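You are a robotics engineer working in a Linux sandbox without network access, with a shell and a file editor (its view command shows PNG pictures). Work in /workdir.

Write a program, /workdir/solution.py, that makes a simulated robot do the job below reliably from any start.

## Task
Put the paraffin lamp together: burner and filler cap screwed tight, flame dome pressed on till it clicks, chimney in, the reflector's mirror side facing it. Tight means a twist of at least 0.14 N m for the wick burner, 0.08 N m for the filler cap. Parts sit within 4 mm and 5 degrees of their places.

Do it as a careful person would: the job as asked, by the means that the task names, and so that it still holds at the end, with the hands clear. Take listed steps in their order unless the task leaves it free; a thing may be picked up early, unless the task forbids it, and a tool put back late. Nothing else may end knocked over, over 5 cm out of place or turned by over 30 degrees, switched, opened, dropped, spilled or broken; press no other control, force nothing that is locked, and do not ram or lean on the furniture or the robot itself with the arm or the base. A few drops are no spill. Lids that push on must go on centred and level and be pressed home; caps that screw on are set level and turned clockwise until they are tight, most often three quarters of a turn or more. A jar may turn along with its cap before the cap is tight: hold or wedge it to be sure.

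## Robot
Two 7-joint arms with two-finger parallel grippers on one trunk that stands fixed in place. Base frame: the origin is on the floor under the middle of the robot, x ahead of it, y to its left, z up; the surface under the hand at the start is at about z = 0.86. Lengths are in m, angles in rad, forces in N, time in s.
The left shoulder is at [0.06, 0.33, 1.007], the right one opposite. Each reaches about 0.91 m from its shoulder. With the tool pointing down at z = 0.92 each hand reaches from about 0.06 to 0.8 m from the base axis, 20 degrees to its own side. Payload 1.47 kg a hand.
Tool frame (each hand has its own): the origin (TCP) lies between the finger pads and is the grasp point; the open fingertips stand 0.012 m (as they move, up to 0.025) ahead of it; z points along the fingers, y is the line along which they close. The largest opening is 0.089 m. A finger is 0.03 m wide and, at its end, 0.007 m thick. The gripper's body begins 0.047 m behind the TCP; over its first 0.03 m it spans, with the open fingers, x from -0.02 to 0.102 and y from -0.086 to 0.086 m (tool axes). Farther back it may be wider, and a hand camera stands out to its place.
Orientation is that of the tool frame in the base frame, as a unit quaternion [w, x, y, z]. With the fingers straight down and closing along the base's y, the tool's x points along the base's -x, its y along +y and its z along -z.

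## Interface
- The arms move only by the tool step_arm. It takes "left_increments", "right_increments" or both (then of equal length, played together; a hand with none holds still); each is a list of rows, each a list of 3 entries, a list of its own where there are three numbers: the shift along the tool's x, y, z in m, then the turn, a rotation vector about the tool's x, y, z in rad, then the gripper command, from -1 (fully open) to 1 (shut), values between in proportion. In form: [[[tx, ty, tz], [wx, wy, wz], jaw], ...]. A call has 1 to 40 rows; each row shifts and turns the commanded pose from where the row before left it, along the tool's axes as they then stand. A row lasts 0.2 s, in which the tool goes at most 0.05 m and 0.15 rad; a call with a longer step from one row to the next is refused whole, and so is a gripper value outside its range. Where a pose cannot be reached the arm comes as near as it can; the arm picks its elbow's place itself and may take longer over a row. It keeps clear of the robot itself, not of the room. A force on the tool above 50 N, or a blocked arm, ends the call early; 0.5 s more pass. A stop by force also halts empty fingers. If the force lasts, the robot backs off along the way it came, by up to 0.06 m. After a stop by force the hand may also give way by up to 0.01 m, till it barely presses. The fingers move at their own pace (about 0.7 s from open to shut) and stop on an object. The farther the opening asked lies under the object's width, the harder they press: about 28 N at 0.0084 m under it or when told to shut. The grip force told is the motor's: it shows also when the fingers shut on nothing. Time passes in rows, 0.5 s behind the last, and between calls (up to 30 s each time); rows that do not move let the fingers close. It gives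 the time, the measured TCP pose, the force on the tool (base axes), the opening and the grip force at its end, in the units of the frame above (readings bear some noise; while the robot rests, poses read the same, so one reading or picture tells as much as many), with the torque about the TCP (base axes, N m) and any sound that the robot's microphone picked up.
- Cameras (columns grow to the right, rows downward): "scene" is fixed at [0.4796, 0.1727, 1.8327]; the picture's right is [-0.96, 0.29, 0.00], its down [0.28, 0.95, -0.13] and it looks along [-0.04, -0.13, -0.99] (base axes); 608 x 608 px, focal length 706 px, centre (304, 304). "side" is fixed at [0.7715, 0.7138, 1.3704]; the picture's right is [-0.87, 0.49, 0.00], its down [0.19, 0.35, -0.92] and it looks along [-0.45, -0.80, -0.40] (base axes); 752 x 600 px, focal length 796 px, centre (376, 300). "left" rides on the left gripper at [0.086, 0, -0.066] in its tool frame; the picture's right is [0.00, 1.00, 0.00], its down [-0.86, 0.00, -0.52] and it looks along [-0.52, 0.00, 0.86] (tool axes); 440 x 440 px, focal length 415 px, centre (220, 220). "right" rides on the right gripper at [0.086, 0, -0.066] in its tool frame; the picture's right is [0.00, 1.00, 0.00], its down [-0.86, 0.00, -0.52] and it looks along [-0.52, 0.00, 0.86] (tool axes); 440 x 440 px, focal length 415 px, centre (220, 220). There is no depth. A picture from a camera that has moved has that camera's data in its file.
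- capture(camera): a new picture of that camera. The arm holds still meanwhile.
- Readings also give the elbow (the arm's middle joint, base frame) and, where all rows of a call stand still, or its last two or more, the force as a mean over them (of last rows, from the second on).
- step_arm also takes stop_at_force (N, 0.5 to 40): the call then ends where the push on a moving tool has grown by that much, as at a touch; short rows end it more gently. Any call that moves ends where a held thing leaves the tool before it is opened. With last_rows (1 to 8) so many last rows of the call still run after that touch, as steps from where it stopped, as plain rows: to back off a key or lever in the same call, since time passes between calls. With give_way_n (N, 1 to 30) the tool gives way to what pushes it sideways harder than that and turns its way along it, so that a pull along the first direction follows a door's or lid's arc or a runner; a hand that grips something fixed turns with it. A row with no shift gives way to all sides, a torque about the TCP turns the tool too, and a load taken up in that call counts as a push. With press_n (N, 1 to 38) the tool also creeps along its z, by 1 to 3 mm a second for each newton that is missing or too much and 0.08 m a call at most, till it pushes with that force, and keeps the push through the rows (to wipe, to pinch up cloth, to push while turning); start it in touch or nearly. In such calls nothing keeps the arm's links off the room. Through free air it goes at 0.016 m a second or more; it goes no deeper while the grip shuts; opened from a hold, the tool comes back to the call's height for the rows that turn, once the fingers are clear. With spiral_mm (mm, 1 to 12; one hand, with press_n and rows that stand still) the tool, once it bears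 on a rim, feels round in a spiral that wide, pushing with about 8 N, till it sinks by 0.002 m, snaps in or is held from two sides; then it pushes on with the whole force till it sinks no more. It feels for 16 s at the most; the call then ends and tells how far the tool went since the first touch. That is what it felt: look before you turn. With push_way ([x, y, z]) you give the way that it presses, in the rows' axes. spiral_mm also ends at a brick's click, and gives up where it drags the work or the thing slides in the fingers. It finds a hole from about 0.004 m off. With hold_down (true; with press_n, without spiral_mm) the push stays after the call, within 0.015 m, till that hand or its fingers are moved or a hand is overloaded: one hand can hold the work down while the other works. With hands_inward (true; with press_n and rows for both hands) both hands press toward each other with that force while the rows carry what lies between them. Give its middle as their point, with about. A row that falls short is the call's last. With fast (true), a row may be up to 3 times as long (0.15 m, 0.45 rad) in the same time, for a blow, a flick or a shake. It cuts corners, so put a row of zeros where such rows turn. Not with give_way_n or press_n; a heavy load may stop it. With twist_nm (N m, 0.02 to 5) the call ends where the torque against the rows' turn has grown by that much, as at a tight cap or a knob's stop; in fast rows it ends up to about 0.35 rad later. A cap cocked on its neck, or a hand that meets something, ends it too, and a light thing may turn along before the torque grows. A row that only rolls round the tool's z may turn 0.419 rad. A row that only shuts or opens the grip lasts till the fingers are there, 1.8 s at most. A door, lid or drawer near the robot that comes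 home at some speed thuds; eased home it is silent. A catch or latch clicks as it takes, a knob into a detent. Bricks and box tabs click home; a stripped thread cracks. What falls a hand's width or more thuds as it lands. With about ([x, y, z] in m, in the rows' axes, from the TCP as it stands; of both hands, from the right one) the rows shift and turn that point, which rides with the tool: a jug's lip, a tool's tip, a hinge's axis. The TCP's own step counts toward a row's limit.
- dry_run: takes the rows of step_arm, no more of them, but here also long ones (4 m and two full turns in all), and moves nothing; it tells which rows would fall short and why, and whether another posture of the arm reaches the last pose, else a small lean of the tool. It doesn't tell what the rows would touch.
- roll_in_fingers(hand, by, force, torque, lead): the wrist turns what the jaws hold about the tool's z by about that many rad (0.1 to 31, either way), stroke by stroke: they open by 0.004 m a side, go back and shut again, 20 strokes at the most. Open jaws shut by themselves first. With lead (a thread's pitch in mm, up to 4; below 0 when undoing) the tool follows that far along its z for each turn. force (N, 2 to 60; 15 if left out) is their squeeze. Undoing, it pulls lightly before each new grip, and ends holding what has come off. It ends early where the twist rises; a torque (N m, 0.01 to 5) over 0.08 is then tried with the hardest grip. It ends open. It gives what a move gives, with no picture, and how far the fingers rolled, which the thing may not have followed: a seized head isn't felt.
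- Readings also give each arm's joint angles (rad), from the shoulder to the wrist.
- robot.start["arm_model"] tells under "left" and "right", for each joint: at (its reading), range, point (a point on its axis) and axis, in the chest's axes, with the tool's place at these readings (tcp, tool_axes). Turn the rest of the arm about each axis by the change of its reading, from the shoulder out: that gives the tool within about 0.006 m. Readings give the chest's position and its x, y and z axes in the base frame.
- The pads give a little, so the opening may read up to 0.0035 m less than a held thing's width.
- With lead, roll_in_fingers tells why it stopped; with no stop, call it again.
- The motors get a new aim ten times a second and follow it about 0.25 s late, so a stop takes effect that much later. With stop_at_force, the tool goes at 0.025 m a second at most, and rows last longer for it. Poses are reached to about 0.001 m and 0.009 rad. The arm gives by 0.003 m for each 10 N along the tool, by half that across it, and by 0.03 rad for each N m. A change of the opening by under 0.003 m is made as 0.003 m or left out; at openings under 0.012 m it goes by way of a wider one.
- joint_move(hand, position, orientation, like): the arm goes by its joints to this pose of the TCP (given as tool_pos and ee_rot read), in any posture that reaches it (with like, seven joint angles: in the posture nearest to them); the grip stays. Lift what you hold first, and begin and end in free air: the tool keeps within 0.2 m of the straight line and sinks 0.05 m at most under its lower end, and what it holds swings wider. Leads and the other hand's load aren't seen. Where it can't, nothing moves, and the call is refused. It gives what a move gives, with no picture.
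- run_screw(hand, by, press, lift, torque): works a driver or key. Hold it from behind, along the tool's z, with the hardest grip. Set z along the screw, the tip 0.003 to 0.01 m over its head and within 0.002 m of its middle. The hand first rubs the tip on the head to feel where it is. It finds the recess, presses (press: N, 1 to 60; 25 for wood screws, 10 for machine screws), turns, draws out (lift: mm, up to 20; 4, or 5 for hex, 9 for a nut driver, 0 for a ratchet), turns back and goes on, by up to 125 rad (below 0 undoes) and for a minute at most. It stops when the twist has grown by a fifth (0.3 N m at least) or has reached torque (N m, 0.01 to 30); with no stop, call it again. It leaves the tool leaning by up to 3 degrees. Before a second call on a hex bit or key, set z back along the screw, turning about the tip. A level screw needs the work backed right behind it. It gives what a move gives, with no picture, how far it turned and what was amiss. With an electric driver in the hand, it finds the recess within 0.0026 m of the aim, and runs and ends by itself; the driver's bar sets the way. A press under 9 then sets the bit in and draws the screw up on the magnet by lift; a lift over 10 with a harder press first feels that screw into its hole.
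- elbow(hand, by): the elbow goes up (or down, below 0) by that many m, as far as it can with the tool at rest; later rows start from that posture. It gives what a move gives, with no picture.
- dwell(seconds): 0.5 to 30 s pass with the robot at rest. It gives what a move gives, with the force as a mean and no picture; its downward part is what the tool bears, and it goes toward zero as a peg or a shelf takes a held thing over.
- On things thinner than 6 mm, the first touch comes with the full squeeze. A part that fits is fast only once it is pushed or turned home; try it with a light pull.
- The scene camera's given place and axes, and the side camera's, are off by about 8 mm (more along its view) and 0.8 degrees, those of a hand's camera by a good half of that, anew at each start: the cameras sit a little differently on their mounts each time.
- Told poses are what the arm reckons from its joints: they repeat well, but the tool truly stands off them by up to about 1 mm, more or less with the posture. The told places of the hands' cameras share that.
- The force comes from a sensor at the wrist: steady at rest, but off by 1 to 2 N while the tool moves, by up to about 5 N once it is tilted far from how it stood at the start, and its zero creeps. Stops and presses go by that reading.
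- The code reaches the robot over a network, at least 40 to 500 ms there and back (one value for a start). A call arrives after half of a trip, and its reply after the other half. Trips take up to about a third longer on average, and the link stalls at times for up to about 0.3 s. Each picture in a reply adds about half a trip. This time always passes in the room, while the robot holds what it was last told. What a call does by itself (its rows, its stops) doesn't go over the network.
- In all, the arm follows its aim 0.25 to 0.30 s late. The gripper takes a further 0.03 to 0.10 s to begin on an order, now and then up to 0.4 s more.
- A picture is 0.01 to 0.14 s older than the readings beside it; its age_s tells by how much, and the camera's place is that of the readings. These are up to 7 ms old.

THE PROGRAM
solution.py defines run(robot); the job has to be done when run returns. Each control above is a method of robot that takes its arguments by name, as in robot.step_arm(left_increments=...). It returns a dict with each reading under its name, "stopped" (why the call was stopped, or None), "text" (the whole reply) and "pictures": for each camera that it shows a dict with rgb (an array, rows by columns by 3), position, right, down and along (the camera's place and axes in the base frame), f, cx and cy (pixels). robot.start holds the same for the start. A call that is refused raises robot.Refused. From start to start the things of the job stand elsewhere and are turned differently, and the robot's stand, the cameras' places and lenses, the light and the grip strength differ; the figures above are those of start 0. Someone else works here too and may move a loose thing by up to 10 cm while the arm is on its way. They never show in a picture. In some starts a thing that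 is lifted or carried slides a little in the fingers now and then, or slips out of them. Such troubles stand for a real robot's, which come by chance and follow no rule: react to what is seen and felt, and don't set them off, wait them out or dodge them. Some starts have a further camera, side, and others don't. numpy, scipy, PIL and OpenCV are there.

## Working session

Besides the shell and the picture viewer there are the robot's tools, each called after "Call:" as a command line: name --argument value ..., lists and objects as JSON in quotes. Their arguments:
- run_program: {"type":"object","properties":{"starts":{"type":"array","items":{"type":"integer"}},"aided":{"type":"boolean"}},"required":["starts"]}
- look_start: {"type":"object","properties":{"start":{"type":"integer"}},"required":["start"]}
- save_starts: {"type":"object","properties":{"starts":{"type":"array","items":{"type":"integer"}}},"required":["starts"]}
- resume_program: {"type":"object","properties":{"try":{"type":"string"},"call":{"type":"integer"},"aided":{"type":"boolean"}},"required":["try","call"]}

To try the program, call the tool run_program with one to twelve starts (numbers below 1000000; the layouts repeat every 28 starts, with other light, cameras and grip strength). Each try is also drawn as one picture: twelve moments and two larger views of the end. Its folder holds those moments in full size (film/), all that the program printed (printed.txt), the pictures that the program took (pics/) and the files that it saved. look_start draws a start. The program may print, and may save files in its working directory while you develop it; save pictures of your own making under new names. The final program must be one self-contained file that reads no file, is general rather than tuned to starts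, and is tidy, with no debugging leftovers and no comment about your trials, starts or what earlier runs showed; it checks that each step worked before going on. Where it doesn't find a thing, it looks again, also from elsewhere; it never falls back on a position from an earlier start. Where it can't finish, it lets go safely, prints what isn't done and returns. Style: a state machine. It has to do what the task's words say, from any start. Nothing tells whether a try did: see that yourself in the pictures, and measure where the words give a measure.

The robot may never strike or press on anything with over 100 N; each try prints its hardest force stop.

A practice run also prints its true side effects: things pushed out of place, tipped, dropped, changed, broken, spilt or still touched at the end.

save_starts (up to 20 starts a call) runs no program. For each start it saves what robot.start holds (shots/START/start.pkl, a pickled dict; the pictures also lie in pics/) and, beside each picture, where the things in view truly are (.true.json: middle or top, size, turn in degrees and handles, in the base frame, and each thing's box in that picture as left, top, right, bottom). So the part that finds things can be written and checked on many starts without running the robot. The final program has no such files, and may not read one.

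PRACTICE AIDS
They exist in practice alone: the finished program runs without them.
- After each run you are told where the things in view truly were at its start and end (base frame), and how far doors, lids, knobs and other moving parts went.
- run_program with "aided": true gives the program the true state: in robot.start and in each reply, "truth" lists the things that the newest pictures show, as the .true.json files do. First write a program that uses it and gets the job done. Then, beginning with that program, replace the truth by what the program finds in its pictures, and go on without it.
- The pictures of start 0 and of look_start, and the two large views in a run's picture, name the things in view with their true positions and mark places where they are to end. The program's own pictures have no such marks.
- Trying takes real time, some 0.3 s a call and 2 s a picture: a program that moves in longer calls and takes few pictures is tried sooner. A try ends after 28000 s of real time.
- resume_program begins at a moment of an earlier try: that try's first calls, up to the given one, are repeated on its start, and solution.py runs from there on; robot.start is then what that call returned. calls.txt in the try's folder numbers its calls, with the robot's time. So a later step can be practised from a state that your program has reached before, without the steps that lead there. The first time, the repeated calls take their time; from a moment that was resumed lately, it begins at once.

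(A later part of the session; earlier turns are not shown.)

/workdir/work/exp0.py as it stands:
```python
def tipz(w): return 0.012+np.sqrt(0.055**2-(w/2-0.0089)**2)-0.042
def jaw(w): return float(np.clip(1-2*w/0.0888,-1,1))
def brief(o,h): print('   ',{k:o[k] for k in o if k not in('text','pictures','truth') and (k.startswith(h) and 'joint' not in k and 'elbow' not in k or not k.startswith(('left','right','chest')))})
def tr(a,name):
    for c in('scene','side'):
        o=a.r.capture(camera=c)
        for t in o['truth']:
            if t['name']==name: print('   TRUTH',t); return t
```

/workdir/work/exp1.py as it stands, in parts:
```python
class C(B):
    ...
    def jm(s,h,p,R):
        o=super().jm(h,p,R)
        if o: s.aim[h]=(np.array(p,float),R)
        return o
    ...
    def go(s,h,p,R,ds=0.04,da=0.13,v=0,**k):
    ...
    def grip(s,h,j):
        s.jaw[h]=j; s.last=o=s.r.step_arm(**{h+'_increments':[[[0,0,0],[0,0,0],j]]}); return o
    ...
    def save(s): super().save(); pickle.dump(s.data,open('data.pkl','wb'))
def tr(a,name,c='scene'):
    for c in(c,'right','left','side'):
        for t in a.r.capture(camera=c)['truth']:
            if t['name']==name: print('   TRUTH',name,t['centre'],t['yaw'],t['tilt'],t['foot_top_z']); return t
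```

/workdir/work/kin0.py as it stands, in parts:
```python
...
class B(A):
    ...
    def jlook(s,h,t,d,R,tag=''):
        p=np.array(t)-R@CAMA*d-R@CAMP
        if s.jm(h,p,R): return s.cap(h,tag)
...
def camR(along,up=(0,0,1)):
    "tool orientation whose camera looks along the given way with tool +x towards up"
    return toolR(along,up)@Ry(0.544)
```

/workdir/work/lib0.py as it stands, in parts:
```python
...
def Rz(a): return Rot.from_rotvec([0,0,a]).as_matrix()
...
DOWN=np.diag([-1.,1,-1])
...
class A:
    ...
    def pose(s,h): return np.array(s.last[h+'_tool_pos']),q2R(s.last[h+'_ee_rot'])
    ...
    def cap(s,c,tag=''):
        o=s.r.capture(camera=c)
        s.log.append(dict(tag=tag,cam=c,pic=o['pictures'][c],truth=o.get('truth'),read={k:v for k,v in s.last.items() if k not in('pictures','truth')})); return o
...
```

```bash
cd /workdir; grep  "  >\|TRUTH\|foot z\|sound\|STROKE" $(ls -d runs/*|tail -1)/printed.txt | cut -c1-250 | head -70
```

```text
   TRUTH wick burner [0.508, -0.27, 0.886] -69.0 0 [0.86, 0.913]
   TRUTH lamp tank [0.547, -0.025, 0.913] -90.0 0 [0.872, 0.954]
  > 23.8  as was asked; the commanded pose now lies on the row's line, as far along as the tool got [ 0.5467 -0.0255  0.9656] e [0. 0. 0.] j7 -2.218 F [-0.2, -0.5, 0.5] T [0.02, -0.01, 0.0] 0.0 
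foot z 0.914404394719859
   TRUTH wick burner [0.448, -0.319, 0.886] -70.0 0 [0.86, 0.913]
STROKE 0 3.0 [0.09, 0.09, 0.16] [ 0.5499 -0.0265  0.9655]
   TRUTH wick burner [0.448, -0.319, 0.886] -70.0 0 [0.86, 0.913]
   TRUTH lamp tank [0.547, -0.025, 0.913] -90.0 0 [0.872, 0.954]
STROKE 1 6.0 [0.13, 0.04, 0.0] [ 0.5496 -0.026   0.9655]
   TRUTH wick burner [0.448, -0.319, 0.886] -70.0 0 [0.86, 0.913]
   TRUTH lamp tank [0.547, -0.025, 0.913] -90.0 0 [0.872, 0.954]
STROKE 2 9.0 [0.03, 0.08, 0.12] [ 0.5488 -0.0257  0.9656]
   TRUTH wick burner [0.448, -0.319, 0.886] -70.0 0 [0.86, 0.913]
   TRUTH lamp tank [0.547, -0.025, 0.913] -90.0 0 [0.872, 0.954]
STROKE 3 12.0 [-0.02, 0.05, 0.15] [ 0.5494 -0.0261  0.9656]
   TRUTH wick burner [0.448, -0.319, 0.886] -70.0 0 [0.86, 0.913]
   TRUTH lamp tank [0.547, -0.025, 0.913] -90.0 0 [0.872, 0.954]
STROKE 4 15.0 [-0.09, 0.05, 0.08] [ 0.549  -0.0251  0.9653]
   TRUTH wick burner [0.448, -0.319, 0.886] -70.0 0 [0.86, 0.913]
   TRUTH lamp tank [0.547, -0.025, 0.913] -90.0 0 [0.872, 0.954]
  > 114.0  [ 0.551  -0.026   0.9656] e [ 4.  -1.  11.3] j7 0.023 F [2.4, -4.5, 17.3] T [-0.29, 0.19, 0.13] 0.0 
  > 115.1  [ 0.551  -0.0264  0.9656] e [ 4.  -1.4 11.3] j7 0.239 F [1.2, -4.8, 17.2] T [-0.2, 0.15, 0.14] 0.0 
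STROKE 5 18.0 [0.1, 0.1, 0.02, 0.17, 0.08, 0.08, 0.12, 0.1, 0.1, 0.13, 0.14, 0.17] [ 0.5503 -0.0263  0.9656]
   TRUTH wick burner [0.448, -0.319, 0.886] -70.0 0 [0.86, 0.913]
   TRUTH lamp tank [0.547, -0.024, 0.913] -90.0 0 [0.872, 0.954]
STROKE 6 21.0 [0.0, 0.1, 0.14, 0.09, 0.08, 0.04, 0.08, 0.09, 0.06, 0.12, 0.14, 0.13] [ 0.5501 -0.0264  0.9655]
   TRUTH wick burner [0.448, -0.319, 0.886] -70.0 0 [0.86, 0.913]
   TRUTH lamp tank [0.547, -0.024, 0.913] -90.0 0 [0.872, 0.954]
STROKE 7 24.0 [0.01, 0.07, 0.11, 0.11, 0.11, 0.12, 0.08, 0.05, 0.12, 0.15, 0.11, 0.07] [ 0.5495 -0.0259  0.9656]
   TRUTH wick burner [0.448, -0.319, 0.886] -70.0 0 [0.86, 0.913]
   TRUTH lamp tank [0.547, -0.024, 0.913] -90.0 0 [0.872, 0.954]
STROKE 8 27.0 [0.15, 0.09, 0.01, 0.12, 0.13, 0.12, 0.09, 0.09, 0.09, 0.02, 0.03, 0.13] [ 0.549  -0.0248  0.9656]
   TRUTH wick burner [0.448, -0.319, 0.886] -70.0 0 [0.86, 0.913]
   TRUTH lamp tank [0.547, -0.024, 0.913] -90.0 0 [0.872, 0.954]
STROKE 9 30.0 [0.08, 0.11, 0.06, 0.12, 0.1, 0.04, 0.09, 0.1, 0.08, 0.12, 0.07, 0.15] [ 0.5496 -0.0257  0.9655]
   TRUTH wick burner [0.448, -0.319, 0.886] -70.0 0 [0.86, 0.913]
   TRUTH lamp tank [0.547, -0.024, 0.913] -90.0 0 [0.872, 0.954]
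STROKE 10 33.0 [0.09, 0.13, -0.01, 0.02, 0.12, 0.16, 0.02, 0.09, 0.08, 0.09, 0.05, 0.11] [ 0.5489 -0.0257  0.9654]
   TRUTH wick burner [0.448, -0.319, 0.886] -70.0 0 [0.86, 0.913]
   TRUTH lamp tank [0.547, -0.023, 0.913] -90.0 0 [0.872, 0.954]
STROKE 11 36.0 [0.09, 0.05, 0.03, 0.06, 0.07, 0.04, 0.09, 0.09, 0.12, 0.12, 0.1, 0.12] [ 0.5489 -0.0246  0.9655]
   TRUTH wick burner [0.448, -0.319, 0.886] -70.0 0 [0.86, 0.913]
   TRUTH lamp tank [0.547, -0.023, 0.913] -90.0 0 [0.872, 0.954]
STROKE 12 39.0 [0.13, 0.13, 0.13, 0.06, 0.09, 0.12, 0.08, 0.12, 0.07, 0.08, 0.07, 0.16] [ 0.5488 -0.0249  0.9656]
   TRUTH wick burner [0.448, -0.319, 0.886] -70.0 0 [0.86, 0.913]
   TRUTH lamp tank [0.547, -0.023, 0.913] -90.0 0 [0.872, 0.954]
STROKE 13 42.0 [0.01, 0.01, 0.05, 0.04, 0.07, 0.09, 0.1, 0.11, 0.09, 0.08, 0.12, 0.13] [ 0.5483 -0.0247  0.9656]
   TRUTH wick burner [0.448, -0.319, 0.886] -70.0 0 [0.86, 0.913]
   TRUTH lamp tank [0.547, -0.023, 0.913] -90.0 0 [0.872, 0.954]
STROKE 14 45.0 [0.13, 0.01, 0.18, 0.05, 0.1, 0.11, 0.12, 0.1, 0.11, 0.06, 0.12, 0.13] [ 0.5485 -0.0249  0.9655]
   TRUTH wick burner [0.448, -0.319, 0.886] -70.0 0 [0.86, 0.913]
   TRUTH lamp tank [0.547, -0.022, 0.913] -90.0 0 [0.872, 0.954]
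STROKE 15 48.0 [0.05, 0.12, 0.15, 0.02, 0.11, 0.1, 0.1, 0.09, 0.12, 0.05, 0.14, 0.07] [ 0.5489 -0.0246  0.9655]
   TRUTH wick burner [0.448, -0.319, 0.886] -70.0 0 [0.86, 0.913]
   TRUTH lamp tank [0.547, -0.022, 0.913] -90.0 0 [0.872, 0.954]
STROKE 16 51.0 [0.08, -0.01, 0.07, 0.07, 0.06, 0.14, 0.1, 0.07, 0.06, 0.05, 0.09, 0.14] [ 0.5491 -0.0256  0.9655]
   TRUTH wick burner [0.448, -0.319, 0.886] -70.0 0 [0.86, 0.913]
   TRUTH lamp tank [0.547, -0.022, 0.913] -90.0 0 [0.872, 0.954]
STROKE 17 54.0 [0.09, 0.03, 0.13, 0.09, 0.05, 0.01, 0.09, 0.07, 0.07, 0.11, 0.12, 0.09] [ 0.5492 -0.0252  0.9655]
   TRUTH wick burner [0.448, -0.319, 0.886] -70.0 0 [0.86, 0.913]
   TRUTH lamp tank [0.547, -0.022, 0.913] -90.0 0 [0.872, 0.954]
STROKE 18 57.0 [0.13, 0.1, 0.01, 0.13, 0.13, 0.08, 0.08, 0.1, 0.05, 0.07, 0.11, 0.06] [ 0.5487 -0.0244  0.9655]
   TRUTH wick burner [0.448, -0.319, 0.886] -70.0 0 [0.86, 0.913]
   TRUTH lamp tank [0.547, -0.022, 0.913] -90.0 0 [0.872, 0.954]
STROKE 19 60.0 [0.09, 0.14, 0.14, 0.11, 0.07, 0.11, 0.09, 0.1, 0.11, 0.05, 0.07, 0.13] [ 0.5492 -0.026   0.9654]
   TRUTH wick burner [0.448, -0.319, 0.886] -70.0 0 [0.86, 0.913]
   TRUTH lamp tank [0.547, -0.021, 0.913] -90.0 0 [0.872, 0.954]
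   TRUTH wick burner [0.448, -0.319, 0.886] -70.0 0 [0.86, 0.913]
   TRUTH lamp tank [0.547, -0.021, 0.913] -90.0 0 [0.872, 0.954]
   TRUTH filler cap [0.484, -0.177, 0.881] 25.0 0 [0.872, 0.89]
```

```bash
cd /workdir; grep  "  >\|TRUTH\|foot z\|sound\|STROKE" $(ls -d runs/*|tail -1)/printed.txt | cut -c1-220 | sed -n 71,130p | grep -v "lamp tank \[0.551, -0.023, 0.913\] -93"
```

```text
   TRUTH lamp tank [0.547, -0.021, 0.913] -90.0 0 [0.872, 0.954]
  > 457.1  as was asked; the commanded pose now lies on the row's line, as far along as the tool got [ 0.5465 -0.0796  0.9631] e [0. 0. 0.] j7 -1.187 F [0.3, 0.6, 0.6] T [-0.07, 0.04, -0.01] 0.0267 
foot z 0.9322927012159876
   TRUTH filler cap [0.547, -0.079, 0.941] 24.0 0 [0.932, 0.95]
STROKE 0 1.0 [0.01, 0.01, 0.02, 0.02] [ 0.5471 -0.0784  0.9618]
STROKE 1 2.0 [0.04, 0.01, 0.0, 0.02] [ 0.5479 -0.0782  0.961 ]
STROKE 2 3.0 [0.02, 0.03, 0.02, 0.02] [ 0.5478 -0.0786  0.9598]
STROKE 3 4.0 [0.0, 0.01, 0.02, 0.01] [ 0.548  -0.0781  0.9591]
STROKE 4 5.0 [0.01, 0.0, 0.02, 0.01] [ 0.5478 -0.0786  0.9584]
STROKE 5 6.0 [0.02, 0.02, 0.0, 0.01] [ 0.5478 -0.0787  0.9564]
STROKE 6 7.0 [0.03, 0.03, 0.01, 0.01] [ 0.5481 -0.0783  0.9563]
STROKE 7 8.0 [0.01, 0.03, 0.01, 0.02] [ 0.5482 -0.0781  0.9563]
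STROKE 8 9.0 [0.02, 0.02, 0.01, 0.0] [ 0.5482 -0.0784  0.9559]
STROKE 9 10.0 [-0.01, 0.02, 0.01, 0.0] [ 0.5486 -0.0778  0.9544]
STROKE 10 11.0 [0.01, 0.02, 0.03, 0.03] [ 0.5482 -0.0786  0.9531]
STROKE 11 12.0 [0.02, 0.03, 0.02, 0.02] [ 0.5483 -0.0783  0.9526]
STROKE 12 13.0 [0.02, 0.02, 0.03, 0.03] [ 0.5482 -0.0784  0.9511]
STROKE 13 14.0 [0.02, 0.02, 0.01, 0.25] [ 0.5486 -0.078   0.9508]
   TRUTH filler cap [0.548, -0.079, 0.938] -67.0 0 [0.929, 0.947]
   TRUTH lamp tank [0.549, -0.021, 0.913] -91.0 0 [0.872, 0.954]
STROKE 14 15.0 [0.19, 0.18, 0.27, 0.15] [ 0.5479 -0.0784  0.9506]
   TRUTH filler cap [0.548, -0.079, 0.937] -126.0 0 [0.928, 0.946]
   TRUTH lamp tank [0.549, -0.021, 0.913] -91.0 0 [0.872, 0.954]
STROKE 15 16.0 [0.17, 0.3, 0.05, 0.34] [ 0.5479 -0.0789  0.9506]
   TRUTH filler cap [0.548, -0.08, 0.937] 173.0 0 [0.928, 0.946]
   TRUTH lamp tank [0.55, -0.022, 0.913] -92.0 0 [0.872, 0.954]
STROKE 16 17.0 [0.03, 0.03, 0.02, 0.01] [ 0.5485 -0.0786  0.9506]
STROKE 17 18.0 [0.01, 0.02, -0.01, 0.24] [ 0.5487 -0.0787  0.9508]
   TRUTH filler cap [0.548, -0.081, 0.937] 53.0 0 [0.928, 0.946]
   TRUTH lamp tank [0.55, -0.023, 0.913] -92.0 0 [0.872, 0.954]
  > 656.4 at 50 N (the readings are from after the stop); the commanded pose is now the measured one [ 0.548  -0.0798  0.9506] e [0. 0. 0.] j7 -0.99 F [-3.3, -1.2, 1.1] T [-0.11, -0.05, -0.02] 0.0267 
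STROKE 18 18.75 [0.09, 0.13, -0.02] [ 0.548  -0.0798  0.9506]
   TRUTH filler cap [0.548, -0.081, 0.936] 22.0 0 [0.927, 0.945]
   TRUTH filler cap [0.548, -0.081, 0.936] 22.0 0 [0.927, 0.945]
   TRUTH flame dome [0.665, -0.156, 0.887] 58.0 0 [0.872, 0.902]
foot z 0.9496276216785057
   TRUTH flame dome [0.551, -0.024, 0.964] 58.0 0 [0.949, 0.979]
  > 688.1  [ 0.5512 -0.0229  0.9885] e [0.2 0.1 0.4] j7 -2.426 F [-0.2, 0.3, -0.4] T [-0.04, -0.02, 0.02] 0.0327 
  > 689.0  [ 0.5511 -0.0228  0.986 ] e [ 0.1  0.2 -0.1] j7 -2.424 F [0.0, 0.7, 0.3] T [-0.1, 0.01, 0.02] 0.0327 
  > 690.0  [ 0.5511 -0.0227  0.9843] e [0.1 0.3 0.2] j7 -2.424 F [-0.2, 0.6, -0.3] T [-0.08, -0.02, 0.0] 0.0327 
  > 691.0  [ 0.551  -0.0226  0.9825] e [0.  0.4 0.4] j7 -2.424 F [-0.3, 0.7, -0.4] T [-0.11, -0.04, 0.02] 0.0327 
  > 691.9  [ 0.5511 -0.0228  0.9808] e [0.1 0.2 0.7] j7 -2.424 F [-0.3, 0.3, 1.6] T [-0.09, 0.02, 0.02] 0.0327 
  > 692.9  [ 0.5511 -0.0229  0.9808] e [0.1 0.1 2.7] j7 -2.424 F [-0.4, -0.2, 3.7] T [-0.06, 0.06, 0.02] 0.0327 
  > 693.9  [ 0.5511 -0.0229  0.9808] e [0.1 0.1 4.7] j7 -2.424 F [-1.6, -1.0, 6.7] T [-0.04, 0.04, 0.02] 0.0327 
  > 694.8  [ 0.5511 -0.0229  0.9807] e [0.1 0.1 6.6] j7 -2.424 F [-2.6, -1.9, 9.7] T [-0.1, 0.07, 0.03] 0.0327 
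  > 695.8  [ 0.5511 -0.0228  0.9807] e [0.1 0.2 8.6] j7 -2.424 F [-3.6, -2.7, 12.6] T [-0.09, 0.08, 0.03] 0.0327 
  > 696.8  [ 0.5511 -0.0227  0.9807] e [ 0.1  0.3 10.6] j7 -2.423 F [-4.4, -3.3, 15.4] T [-0.14, 0.1, 0.03] 0.0327 
  > 697.7  [ 0.5512 -0.0225  0.9802] e [ 0.2  0.5 12.1] j7 -2.421 F [-5.0, -3.7, 17.5] T [-0.19, 0.09, 0.01] 0.0327 
  > 698.7  [ 0.5517 -0.0226  0.9786] e [ 0.7  0.4 12.5] j7 -2.421 F [-3.6, -3.3, 17.7] T [-0.16, 0.08, 0.02] 0.0327 
  > 699.6  [ 0.552  -0.0223  0.9766] e [ 1.   0.7 12.5] j7 -2.421 F [-3.1, -3.2, 17.4] T [-0.14, 0.07, 0.03] 0.0327 
  > 700.6  [ 0.5526 -0.0224  0.9745] e [ 1.6  0.6 12.4] j7 -2.419 F [-1.6, -2.1, 16.8] T [-0.14, 0.01, 0.05] 0.0327 
  > 701.5  [ 0.5527 -0.0222  0.973 ] e [ 1.7  0.8 12.9] j7 -2.419 F [-1.5, -2.0, 17.5] T [-0.15, 0.01, 0.02] 0.0327 
   TRUTH flame dome [0.552, -0.023, 0.955] 58.0 1 [0.94, 0.97]
   TRUTH flame dome [0.552, -0.023, 0.955] 58.0 0 [0.94, 0.97]
```

```bash
cd /workdir; ls -la --time-style=full-iso runs/009_start6 runs/008_start6| grep "solution\|film.png"; cat work/lib0.py work/kin0.py work/exp0.py work/exp1.py > solution.py; cat >> solution.py <<'E'
Z=np.array([0,0,1.])
def axis_xy(t):
    c=np.array(t['centre'][:2])
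    if t['name']=='wick burner': y=np.radians(t['yaw']-90); c-=0.0025*np.array([np.cos(y),np.sin(y)])
    return c
def pick(a,h,name,w,zt,Rg):
    for k in range(3):
        t=tr(a,name); g=np.r_[axis_xy(t),t['foot_top_z'][0]+zt]-Rg[:,2]*tipz(w)
        a.jaw[h]=jaw(min(0.088,w+0.025))
        a.jm(h,g+Z*0.12,Rg); a.go(h,g+Z*0.05,Rg)
        if np.allclose(tr(a,name,h)['centre'],t['centre'],atol=0.002):
            a.go(h,g,Rg,ds=0.015); o=a.grip(h,1); print('width',o[h+'_gripper_width'])
            a.go(h,np.r_[g[:2],max(1.06,g[2]+0.13)],Rg)
            if a.last[h+'_gripper_width']>0.01: return
    raise SystemExit
def run(robot):
    a=C(robot); h='right'; t0=time.time()
    a.jm('left',[0.3,0.4,1.25],DOWN)
    for name,w,zt,dest,zd in(('wick burner',0.058,0.030,[0,0],0.95),('filler cap',0.027,0.007,[0,-0.058],0.95),('flame dome',0.033,0.016,[0,0],0.99)):
        Rg=Rz(0. if w>0.03 else -1.57)@DOWN
        pick(a,h,name,w,zt,Rg)
        t=tr(a,'lamp tank'); tank=np.array(t['centre'])
        d=np.r_[tank[:2]+Rz(np.radians(t['yaw']+90))[:2,:2]@dest,zd+tipz(w)+zt]
        a.go(h,np.r_[d[:2],1.06],Rg); a.go(h,d,Rg,ds=0.02)
        o=a.go(h,d-[0,0,0.04],Rg,ds=0.004,stop_at_force=4); print('foot z',a.pose(h)[0][2]-tipz(w)-zt)
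        tr(a,name); p=np.r_[d[:2],a.pose(h)[0][2]]
        if name=='flame dome':
            a.go(h,p-Z*0.006,Rg,v=1); a.go(h,a.pose(h)[0],Rg); a.grip(h,jaw(w+0.008)); tr(a,name)
            a.go(h,p+Z*0.03,Rg); a.grip(h,jaw(0.008)); a.go(h,p-Z*0.01,Rg,ds=0.004,stop_at_force=4); p=np.r_[d[:2],a.pose(h)[0][2]]
            for k in range(1,9):
                o=a.go(h,p-Z*0.004*k,Rg,ds=0.002,v=1)
                if o['right_wrist_force'][2]>36: break
            a.go(h,a.pose(h)[0],Rg); tr(a,name)
        else:
          span=(0.3,-3.7) if w>0.04 else (-1.07,-2.07); total=0; done=False; jo=jaw(w+0.007); S=span[0]-span[1]
          a.grip(h,jo); a.go(h,p,Rz(span[0])@DOWN,da=0.4)
          O=[0,0,0]; n=int(np.ceil(S/0.4)); lead=0.002/6.283*S
          for stroke in range(30):
            if total<15.5:
                rows=[[O,O,1],[[0,0,0.005],O,1]]+[[[0,0,lead/n],[0,0,S/n],1]]*n+[[[0,0,-0.005],O,1],[O,O,jo]]+[[O,[0,0,-S/n],jo]]*n
                a.last=o=robot.step_arm(right_increments=rows,twist_nm=0.1); total+=S; p=p-Z*lead; a.aim[h]=(p,a.aim[h][1])
                print('RUN',o['time_s'],total,o['stopped'],a.pose(h)[0],round(time.time()-t0))
                if not o['stopped']: continue
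                a.aim[h]=a.pose(h); a.grip(h,jo); a.go(h,p,Rz(span[0])@DOWN,da=0.4); total=16
            tr(a,name); a.grip(h,1); tz=[]
            for y in np.arange(span[0]-0.125,span[1]-0.01,-0.125):
                p=p-Z*0.002/6.283*0.125
                o=a.go(h,p-Z*0.006,Rz(y)@DOWN,da=0.15); total+=0.125; tz.append(o['right_wrist_torque'][2])
                if np.sum(np.array(tz)>0.2)>4 or o['stopped']: done=True; break
            print('STROKE',stroke,total,tz,a.pose(h)[0],o['right_wrist_force'])
            a.go(h,p,a.aim[h][1]); a.grip(h,jo)
            if done or total>24: break
            a.go(h,p,Rz(span[0])@DOWN,da=0.4)
        a.go(h,np.r_[d[:2],1.08],a.aim[h][1])
        tr(a,name,h); tr(a,'lamp tank',h)
    a.jm(h,[0.35,-0.35,1.15],DOWN)
    h='left'
    for name,off in(('lamp chimney',0),('lamp reflector',0),('lamp tank',0.04)):
        c=np.array(tr(a,name)['centre'])+Z*off
        for al,d in(([0.6,-0.3,-0.6],0.27),([0.3,-0.8,-0.45],0.27),([0.1,-0.1,-1],0.3),([0.9,0.1,-0.4],0.26)):
            if name=='lamp tank':
                if al[2]>-0.5: continue
                d=0.3
            a.jlook(h,c,d,camR(al,[-1,0,1]),name); a.last=robot.dwell(seconds=0.5); a.log.pop(); a.cap(h,name)
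    a.save()
E
```

```text
-rw-r--r-- 1 agent agent 1176269 1970-01-01 00:00:00.000000000 +0000 film.png
-rw-r--r-- 1 agent agent    7847 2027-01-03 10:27:58.192316005 +0000 solution.py
-rw-r--r-- 1 agent agent 1151005 1970-01-01 00:00:00.000000000 +0000 film.png
-rw-r--r-- 1 agent agent    9840 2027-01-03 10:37:07.644996734 +0000 solution.py
```

Call:
run_program --starts '[6,27]' --aided true

```text
start 6: the program ran to its end; ended at 301 s after 218 calls; force stops 0; side effects: none; picture: runs/010_start6/film.png
truly, at the start (base frame, m): lamp chimney middle [0.457, 0.149, 0.954], turned 77.0 degrees; lamp reflector middle [0.645, 0.13, 0.95], turned -90.0 degrees; filler cap middle [0.484, -0.18, 0.881], turned 25.0 degrees; wick burner middle [0.508, -0.27, 0.886], turned -69.0 degrees; flame dome middle [0.663, -0.16, 0.887], turned 58.0 degrees; lamp tank middle [0.547, -0.025, 0.913], turned -90.0 degrees; lamp board middle [0.572, -0.025, 0.88], turned -90.0 degrees
truly, at the end (base frame, m): lamp chimney middle [0.27, 0.034, 0.886], turned 94.0 degrees; lamp reflector middle [0.586, 0.025, 0.95], turned -88.0 degrees; filler cap middle [0.494, -0.191, 0.936], turned 26.0 degrees; wick burner middle [0.491, -0.134, 0.954], turned -69.0 degrees; flame dome middle [0.493, -0.133, 0.973], turned 58.0 degrees; lamp tank middle [0.493, -0.133, 0.913], turned -89.0 degrees; lamp board middle [0.518, -0.132, 0.88], turned -88.0 degrees; wiping cloth middle [0.543, -0.483, 0.863], its own corners [[0.465, -0.399, 0.866], [0.46, -0.556, 0.863], [0.617, -0.564, 0.865], [0.622, -0.406, 0.863]], 100% lying open; orange half middle [0.687, 0.34, 0.891], turned -90.0 degrees; mug middle [0.686, -0.447, 0.906], turned -70.0 degrees;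 orange half middle [0.752, 0.302, 0.891], turned -90.0 degrees
truly, parts that move: pressing cup slides from 0 (shut) to 82 (open) mm: -0 at the start, -0 to -0 on the way, -0 at the end
 0.0076 
  > 244.7  [ 0.5482 -0.0257  1.0135] e [0.2 0.3 3.9] j7 -2.436 F [-1.3, -0.4, 5.6] T [0.01, 0.03, 0.0] 0.0076 
  > 246.1  [ 0.5481 -0.0257  1.0133] e [0.1 0.3 7.7] j7 -2.438 F [-1.7, -0.5, 10.4] T [0.01, 0.03, 0.0] 0.0076 
  > 247.4  [ 0.5482 -0.0254  1.0132] e [ 0.2  0.6 11.6] j7 -2.438 F [-2.6, -1.3, 14.5] T [-0.03, 0.05, 0.0] 0.0076 
  > 248.8  [ 0.5483 -0.0251  1.0129] e [ 0.3  0.9 15.3] j7 -2.436 F [-3.8, -2.4, 19.9] T [-0.1, 0.11, 0.01] 0.0081 
  > 250.1  [ 0.5477 -0.0251  1.0122] e [-0.3  0.9 18.6] j7 -2.436 F [-7.9, -4.9, 25.2] T [-0.19, 0.21, 0.0] 0.0084 {'heard': 'snap'}
  > 251.5  [ 0.5478 -0.0249  1.0121] e [-0.2  1.1 22.5] j7 -2.435 F [-9.4, -6.0, 30.8] T [-0.26, 0.27, -0.02] 0.0089 
  > 253.1  [ 0.5479 -0.0253  1.0123] e [-0.1  0.7 26.7] j7 -2.438 F [-10.2, -7.7, 37.0] T [-0.2, 0.31, -0.03] 0.0067 
   TRUTH flame dome [0.548, -0.025, 0.973] 57.0 0 [0.958, 0.988]
   TRUTH flame dome [0.548, -0.025, 0.973] 57.0 0 [0.958, 0.988]
   TRUTH lamp tank [0.548, -0.025, 0.913] -91.0 0 [0.872, 0.954]
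   err [-0.1 -0.7 -0.1] [ 0.004 -0.002  0.   ] dq [-0.009  0.004  0.001 -0.001  0.006 -0.    -0.008] q [ 0.911 -0.761 -0.548  2.011 -0.374  1.798 -2.735]
   TRUTH lamp chimney [0.458, 0.149, 0.954] 77.0 0 [0.872, 1.037]
   err [ 0.1 -0.4 -0.1] [-0.0012 -0.0027 -0.0056] dq [ 0.001  0.001 -0.002  0.003  0.003 -0.002 -0.009] q [-0.033 -0.326 -0.51   2.602 -2.051 -1.164  0.012]
   err [0.  0.2 0.2] [-0.0029 -0.0009  0.001 ] dq [ 0.029 -0.017 -0.042  0.005  0.021 -0.019 -0.023] q [-0.956  0.759  0.599  1.808 -2.327 -1.557 -0.028]
   err [ 0.1 -0.4  0.5] [0.0011 0.0015 0.0035] dq [-0.001  0.002  0.007 -0.001 -0.005  0.001  0.006] q [-0.274  0.379  0.702  1.093  0.086  2.1   -2.59 ]
REFUSED it found no way there; nothing moved
   TRUTH lamp reflector [0.646, 0.13, 0.95] -90.0 2 [0.872, 1.029]
   err [-0.3  0.1  0.2] [-0.001   0.0003 -0.0017] dq [ 0.097  0.071 -0.067  0.015 -0.083 -0.068  0.047] q [-2.08   0.489  2.133  2.388  0.977  0.62  -2.695]
   err [0.2 0.4 0. ] [-0.0021 -0.0064 -0.0026] dq [-0.003  0.011  0.007 -0.004 -0.006  0.002  0.002] q [-1.056  0.967  1.042  1.524  0.618  1.449 -2.745]
NO IK [0.66527174 0.15441652 1.15047697]
REFUSED it found no way there; nothing moved
   TRUTH lamp tank [0.548, -0.025, 0.913] -91.0 0 [0.872, 0.954]
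   err [-0.1  0.   0.1] [ 0.0024  0.0009 -0.0001] dq [ 0.016  0.003 -0.011 -0.001 -0.007 -0.008  0.003] q [ 0.108 -0.642  0.288  2.634  1.538  0.705 -2.618]
NO IK [ 5.67271736e-01 -5.83477409e-04  1.15347697e+00]

start 27: the program crashed; ended at 101 s after 72 calls; force stops 1, the hardest at 59 N; side effects: none; picture: runs/010_start27/film.png
truly, at the start (base frame, m): lamp chimney middle [0.529, 0.109, 0.954], turned -166.0 degrees; lamp reflector middle [0.645, 0.13, 0.95], turned -90.0 degrees; filler cap middle [0.685, 0.112, 0.881], turned 66.0 degrees; wick burner middle [0.531, -0.215, 0.898], turned -15.0 degrees; flame dome middle [0.691, -0.225, 0.887], turned -57.0 degrees; coffee caddy middle [0.615, 0.52, 0.903], turned -90.0 degrees; lamp tank middle [0.547, -0.025, 0.913], turned -90.0 degrees; lamp board middle [0.572, -0.025, 0.88], turned -90.0 degrees
truly, at the end (base frame, m): lamp chimney middle [0.529, 0.109, 0.954], turned -167.0 degrees; lamp reflector middle [0.645, 0.13, 0.95], turned -90.0 degrees; filler cap middle [0.685, 0.112, 0.881], turned 66.0 degrees; wick burner middle [0.549, -0.024, 0.955], turned 76.0 degrees; flame dome middle [0.691, -0.225, 0.887], turned -57.0 degrees; lamp tank middle [0.546, -0.024, 0.913], turned -92.0 degrees; lamp board middle [0.572, -0.025, 0.88], turned -90.0 degrees; orange half middle [0.687, 0.34, 0.891], turned -90.0 degrees
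truly, parts that move: nut cracker lever turns from -75 (shut) to 4 (open) degrees: -75 at the start, -75 to -75 on the way, -75 at the end
.0 0 [0.872, 0.89]
NO IK [0.685     0.112     1.0238073]
  > 78.7  [ 5.7110e-01 -3.0000e-04  1.0593e+00] e [-113.9 -112.3  105.5] j7 0.668 F [0.3, -0.2, 0.2] T [0.04, 0.03, 0.02] 0.0516 
   TRUTH filler cap [0.685, 0.112, 0.881] 66.0 0 [0.872, 0.89]
  > 80.6  [0.5708 0.     1.0104] e [-114.2 -112.   106.6] j7 0.721 F [0.1, -0.2, -0.1] T [0.03, 0.02, 0.02] 0.0516 
width 0.0
  > 83.1  [ 5.7060e-01 -3.0000e-04  1.0618e+00] e [-114.4 -112.3    1.8] j7 0.667 F [-0.2, 0.0, -0.2] T [0.02, -0.03, 0.02] 0.0 
   TRUTH filler cap [0.685, 0.112, 0.881] 66.0 0 [0.872, 0.89]
NO IK [0.685     0.112     1.0238073]
  > 84.8  [ 0.5753 -0.0033  0.9606] e [-109.7 -115.3    6.8] j7 0.752 F [10.3, -0.6, 6.6] T [-0.08, 0.2, 0.19] 0.0571 
   TRUTH filler cap [0.685, 0.112, 0.881] 66.0 0 [0.872, 0.89]
  > 86.8 at 59 N (the readings are from after the stop); the commanded pose is now the measured one [0.5706 0.0058 0.9494] e [0. 0. 0.] j7 0.785 F [0.4, 2.1, 3.2] T [-0.15, 0.03, 0.0] 0.0615 
width 0.0304
  > 93.9  [0.5945 0.0277 0.9696] e [-90.5 -84.3 -90.4] j7 0.463 F [0.2, -0.3, 0.0] T [0.03, 0.01, 0.01] 0.0304 
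   TRUTH lamp tank [0.546, -0.023, 0.913] -92.0 0 [0.872, 0.954]
  > 96.2  [0.3554 0.0362 0.9675] e [-188.6  117.2  -92.5] j7 1.023 F [-0.3, 0.1, 0.3] T [-0.01, -0.05, 0.01] 0.0304 
  > 97.8  [0.3566 0.0379 0.8896] e [-187.4  118.9  -92.2] j7 1.061 F [-0.1, -0.2, 0.0] T [0.03, -0.04, 0.01] 0.0304 
  > 99.5  as was asked; the commanded pose now lies on the row's line, as far along as the tool got [0.3571 0.0394 0.8808] e [0. 0. 0.] j7 1.063 F [0.0, -0.3, 0.1] T [0.04, -0.01, 0.02] 0.0304 
foot z 0.8489927012159877
   TRUTH filler cap [0.685, 0.112, 0.881] 66.0 0 [0.872, 0.89]
Traceback (most recent call last):
  File "solution.py", line 179, in run
    a.grip(h,jo); a.go(h,p,Rz(span[0])@DOWN,da=0.4)
                  ~~~~^^^^^^^^^^^^^^^^^^^^^^^^^^^^^
  File "solution.py", line 127, in go
    s.last=o=s.r.step_arm(**{h+'_increments':rows[i:i+40]},**k)
             ~~~~~~~~~~~~^^^^^^^^^^^^^^^^^^^^^^^^^^^^^^^^^^^^^^
Refused: row 1 steps farther than a row can; nothing moved
```

```bash
cd /workdir; for r in $(ls -d runs/*|tail -2); do echo $r; grep  "  >\|TRUTH\|foot z\|sound\|STROKE\|RUN\|width\|REFU\|NO IK" $r/printed.txt | cut -c1-260 | sed "s/as was asked; the commanded pose now lies on the row's line, as far along as the tool got/TOUCH/"| awk '!/^RUN/ || ++n%5==0' | head -70; done
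```

```text
runs/010_start27
   TRUTH wick burner [0.531, -0.215, 0.898] -15.0 0 [0.872, 0.925]
   TRUTH wick burner [0.531, -0.215, 0.898] -15.0 0 [0.872, 0.925]
width 0.0571
   TRUTH lamp tank [0.547, -0.025, 0.913] -90.0 0 [0.872, 0.954]
  > 16.1  TOUCH [ 0.5474 -0.0259  0.9848] e [0. 0. 0.] j7 -2.236 F [-0.2, -0.5, 0.7] T [0.0, -0.03, -0.02] 0.0568 
foot z 0.933604394719859
   TRUTH wick burner [0.546, -0.028, 0.96] -14.0 0 [0.933, 0.986]
   TRUTH wick burner [0.548, -0.022, 0.955] 152.0 0 [0.928, 0.981]
STROKE 4 19.375 [0.02, 0.03, 0.02, 0.03, 0.04, 0.01, 0.02, 0.03, 0.03, 0.03, 0.03, 0.03, 0.03, 0.01, 0.02, 0.03, 0.02, 0.02, 0.04, 0.06, 0.13, 0.19, 0.24, 0.35, 0.5, 0.76, 0.47] [ 0.5469 -0.0237  0.9766] [1.1, -2.2, 3.8]
   TRUTH wick burner [0.546, -0.026, 0.954] -17.0 0 [0.927, 0.98]
   TRUTH lamp tank [0.546, -0.024, 0.913] -92.0 0 [0.872, 0.954]
   TRUTH filler cap [0.685, 0.112, 0.881] 66.0 0 [0.872, 0.89]
NO IK [0.685     0.112     1.0238073]
  > 78.7  [ 5.7110e-01 -3.0000e-04  1.0593e+00] e [-113.9 -112.3  105.5] j7 0.668 F [0.3, -0.2, 0.2] T [0.04, 0.03, 0.02] 0.0516 
   TRUTH filler cap [0.685, 0.112, 0.881] 66.0 0 [0.872, 0.89]
  > 80.6  [0.5708 0.     1.0104] e [-114.2 -112.   106.6] j7 0.721 F [0.1, -0.2, -0.1] T [0.03, 0.02, 0.02] 0.0516 
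width 0.0
  > 83.1  [ 5.7060e-01 -3.0000e-04  1.0618e+00] e [-114.4 -112.3    1.8] j7 0.667 F [-0.2, 0.0, -0.2] T [0.02, -0.03, 0.02] 0.0 
   TRUTH filler cap [0.685, 0.112, 0.881] 66.0 0 [0.872, 0.89]
NO IK [0.685     0.112     1.0238073]
  > 84.8  [ 0.5753 -0.0033  0.9606] e [-109.7 -115.3    6.8] j7 0.752 F [10.3, -0.6, 6.6] T [-0.08, 0.2, 0.19] 0.0571 
   TRUTH filler cap [0.685, 0.112, 0.881] 66.0 0 [0.872, 0.89]
  > 86.8 at 59 N (the readings are from after the stop); the commanded pose is now the measured one [0.5706 0.0058 0.9494] e [0. 0. 0.] j7 0.785 F [0.4, 2.1, 3.2] T [-0.15, 0.03, 0.0] 0.0615 
width 0.0304
  > 93.9  [0.5945 0.0277 0.9696] e [-90.5 -84.3 -90.4] j7 0.463 F [0.2, -0.3, 0.0] T [0.03, 0.01, 0.01] 0.0304 
   TRUTH lamp tank [0.546, -0.023, 0.913] -92.0 0 [0.872, 0.954]
  > 96.2  [0.3554 0.0362 0.9675] e [-188.6  117.2  -92.5] j7 1.023 F [-0.3, 0.1, 0.3] T [-0.01, -0.05, 0.01] 0.0304 
  > 97.8  [0.3566 0.0379 0.8896] e [-187.4  118.9  -92.2] j7 1.061 F [-0.1, -0.2, 0.0] T [0.03, -0.04, 0.01] 0.0304 
  > 99.5  TOUCH [0.3571 0.0394 0.8808] e [0. 0. 0.] j7 1.063 F [0.0, -0.3, 0.1] T [0.04, -0.01, 0.02] 0.0304 
foot z 0.8489927012159877
   TRUTH filler cap [0.685, 0.112, 0.881] 66.0 0 [0.872, 0.89]
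runs/010_start6
   TRUTH wick burner [0.508, -0.27, 0.886] -69.0 0 [0.86, 0.913]
   TRUTH wick burner [0.508, -0.27, 0.886] -69.0 0 [0.86, 0.913]
width 0.0575
   TRUTH lamp tank [0.547, -0.025, 0.913] -90.0 0 [0.872, 0.954]
  > 17.1  TOUCH [ 0.5471 -0.0245  0.985 ] e [0. 0. 0.] j7 -2.232 F [0.1, 0.0, 0.3] T [-0.03, 0.02, 0.0] 0.0575 
foot z 0.933804394719859
   TRUTH wick burner [0.545, -0.026, 0.96] -69.0 0 [0.933, 0.986]
   TRUTH wick burner [0.55, -0.025, 0.955] 94.0 0 [0.928, 0.981]
STROKE 4 19.25 [0.03, 0.02, 0.01, 0.02, 0.02, 0.0, 0.02, 0.03, 0.01, 0.02, 0.03, 0.02, 0.02, 0.03, 0.01, 0.02, 0.02, 0.03, 0.03, 0.1, 0.18, 0.23, 0.49, 0.63, 0.56, 0.3] [ 0.5464 -0.0247  0.977 ] [-0.6, 0.4, 3.5]
   TRUTH wick burner [0.544, -0.026, 0.954] -70.0 0 [0.927, 0.98]
   TRUTH lamp tank [0.547, -0.026, 0.913] -90.0 0 [0.872, 0.954]
   TRUTH filler cap [0.484, -0.18, 0.881] 25.0 0 [0.872, 0.89]
   TRUTH filler cap [0.484, -0.18, 0.881] 25.0 0 [0.872, 0.89]
width 0.0267
   TRUTH lamp tank [0.547, -0.026, 0.913] -90.0 0 [0.872, 0.954]
  > 92.6  TOUCH [ 0.5464 -0.0839  0.9643] e [0. 0. 0.] j7 -0.834 F [0.0, 0.6, 0.9] T [-0.05, 0.0, 0.01] 0.0267 
foot z 0.9324927012159877
   TRUTH filler cap [0.546, -0.084, 0.941] 24.0 0 [0.932, 0.95]
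RUN 99.9 0.9999999999999998 None [ 0.5482 -0.0839  0.9645] 198
RUN 117.3 5.999999999999999 None [ 0.5478 -0.0843  0.9621] 228
RUN 135.0 10.999999999999998 None [ 0.5481 -0.0838  0.961 ] 264
RUN 152.2 15.999999999999998 None [ 0.5481 -0.0846  0.9596] 295
   TRUTH filler cap [0.547, -0.084, 0.937] -171.0 0 [0.928, 0.946]
STROKE 16 17.0 [0.02, 0.02, 0.0, 0.0, 0.0, 0.01, 0.02, 0.01] [ 0.5467 -0.0841  0.9586] [-5.6, -3.7, 10.0]
   TRUTH filler cap [0.548, -0.083, 0.937] 134.0 0 [0.928, 0.946]
STROKE 17 18.0 [0.02, -0.02, -0.01, 0.01, 0.01, 0.02, 0.02, 0.03] [ 0.5469 -0.0837  0.9585] [-5.6, -3.6, 10.3]
   TRUTH filler cap [0.547, -0.083, 0.937] 76.0 0 [0.928, 0.946]
STROKE 18 19.0 [0.01, 0.02, 0.03, 0.05, 0.07, 0.12, 0.14, 0.23] [ 0.547  -0.083   0.9584] [-2.2, -0.9, 8.5]
   TRUTH filler cap [0.547, -0.083, 0.936] 24.0 0 [0.927, 0.945]
STROKE 19 20.0 [0.16, 0.11, 0.37, 0.29, 0.2, 0.16, 0.29, 0.28] [ 0.547  -0.0831  0.9549] [-1.2, 0.8, 3.8]
   TRUTH filler cap [0.547, -0.084, 0.936] 24.0 0 [0.927, 0.945]
STROKE 20 21.0 [0.19, 0.1, 0.38, 0.22, 0.21, 0.16, 0.25, 0.23] [ 0.5469 -0.0827  0.9552] [-1.9, 0.7, 3.3]
   TRUTH filler cap [0.547, -0.084, 0.936] 24.0 0 [0.927, 0.945]
   TRUTH lamp tank [0.548, -0.026, 0.913] -91.0 0 [0.872, 0.954]
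   TRUTH flame dome [0.664, -0.16, 0.887] 58.0 0 [0.872, 0.902]
   TRUTH flame dome [0.664, -0.16, 0.887] 58.0 0 [0.872, 0.902]
width 0.0327
   TRUTH lamp tank [0.548, -0.026, 0.913] -91.0 0 [0.872, 0.954]
  > 234.9  TOUCH [ 0.548  -0.0253  0.9997] e [0. 0. 0.] j7 -2.435 F [0.0, 0.9, 0.8] T [0.0, 0.0, -0.01] 0.0327 
foot z 0.9592276216785057
   TRUTH flame dome [0.548, -0.026, 0.974] 58.0 0 [0.959, 0.989]
  > 236.3  [ 0.5481 -0.0253  0.9995] e [0.1 0.7 5.8] j7 -2.436 F [-0.8, 1.1, 8.1] T [-0.03, 0.05, -0.01] 0.0327 
   TRUTH flame dome [0.548, -0.026, 0.974] 57.0 0 [0.959, 0.989]
  > 243.3  TOUCH [ 0.5483 -0.0262  1.0136] e [0. 0. 0.] j7 -2.442 F [-0.1, -0.1, 0.8] T [0.0, -0.01, -0.01] 0.0076 
  > 244.7  [ 0.5482 -0.0257  1.0135] e [0.2 0.3 3.9] j7 -2.436 F [-1.3, -0.4, 5.6] T [0.01, 0.03, 0.0] 0.0076 
  > 246.1  [ 0.5481 -0.0257  1.0133] e [0.1 0.3 7.7] j7 -2.438 F [-1.7, -0.5, 10.4] T [0.01, 0.03, 0.0] 0.0076 
  > 247.4  [ 0.5482 -0.0254  1.0132] e [ 0.2  0.6 11.6] j7 -2.438 F [-2.6, -1.3, 14.5] T [-0.03, 0.05, 0.0] 0.0076 
  > 248.8  [ 0.5483 -0.0251  1.0129] e [ 0.3  0.9 15.3] j7 -2.436 F [-3.8, -2.4, 19.9] T [-0.1, 0.11, 0.01] 0.0081 
  > 250.1  [ 0.5477 -0.0251  1.0122] e [-0.3  0.9 18.6] j7 -2.436 F [-7.9, -4.9, 25.2] T [-0.19, 0.21, 0.0] 0.0084 {'heard': 'snap'}
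  > 251.5  [ 0.5478 -0.0249  1.0121] e [-0.2  1.1 22.5] j7 -2.435 F [-9.4, -6.0, 30.8] T [-0.26, 0.27, -0.02] 0.0089 
  > 253.1  [ 0.5479 -0.0253  1.0123] e [-0.1  0.7 26.7] j7 -2.438 F [-10.2, -7.7, 37.0] T [-0.2, 0.31, -0.03] 0.0067 
   TRUTH flame dome [0.548, -0.025, 0.973] 57.0 0 [0.958, 0.988]
   TRUTH flame dome [0.548, -0.025, 0.973] 57.0 0 [0.958, 0.988]
   TRUTH lamp tank [0.548, -0.025, 0.913] -91.0 0 [0.872, 0.954]
   TRUTH lamp chimney [0.458, 0.149, 0.954] 77.0 0 [0.872, 1.037]
REFUSED it found no way there; nothing moved
   TRUTH lamp reflector [0.646, 0.13, 0.95] -90.0 2 [0.872, 1.029]
NO IK [0.66527174 0.15441652 1.15047697]
REFUSED it found no way there; nothing moved
   TRUTH lamp tank [0.548, -0.025, 0.913] -91.0 0 [0.872, 0.954]
NO IK [ 5.67271736e-01 -5.83477409e-04  1.15347697e+00]
```

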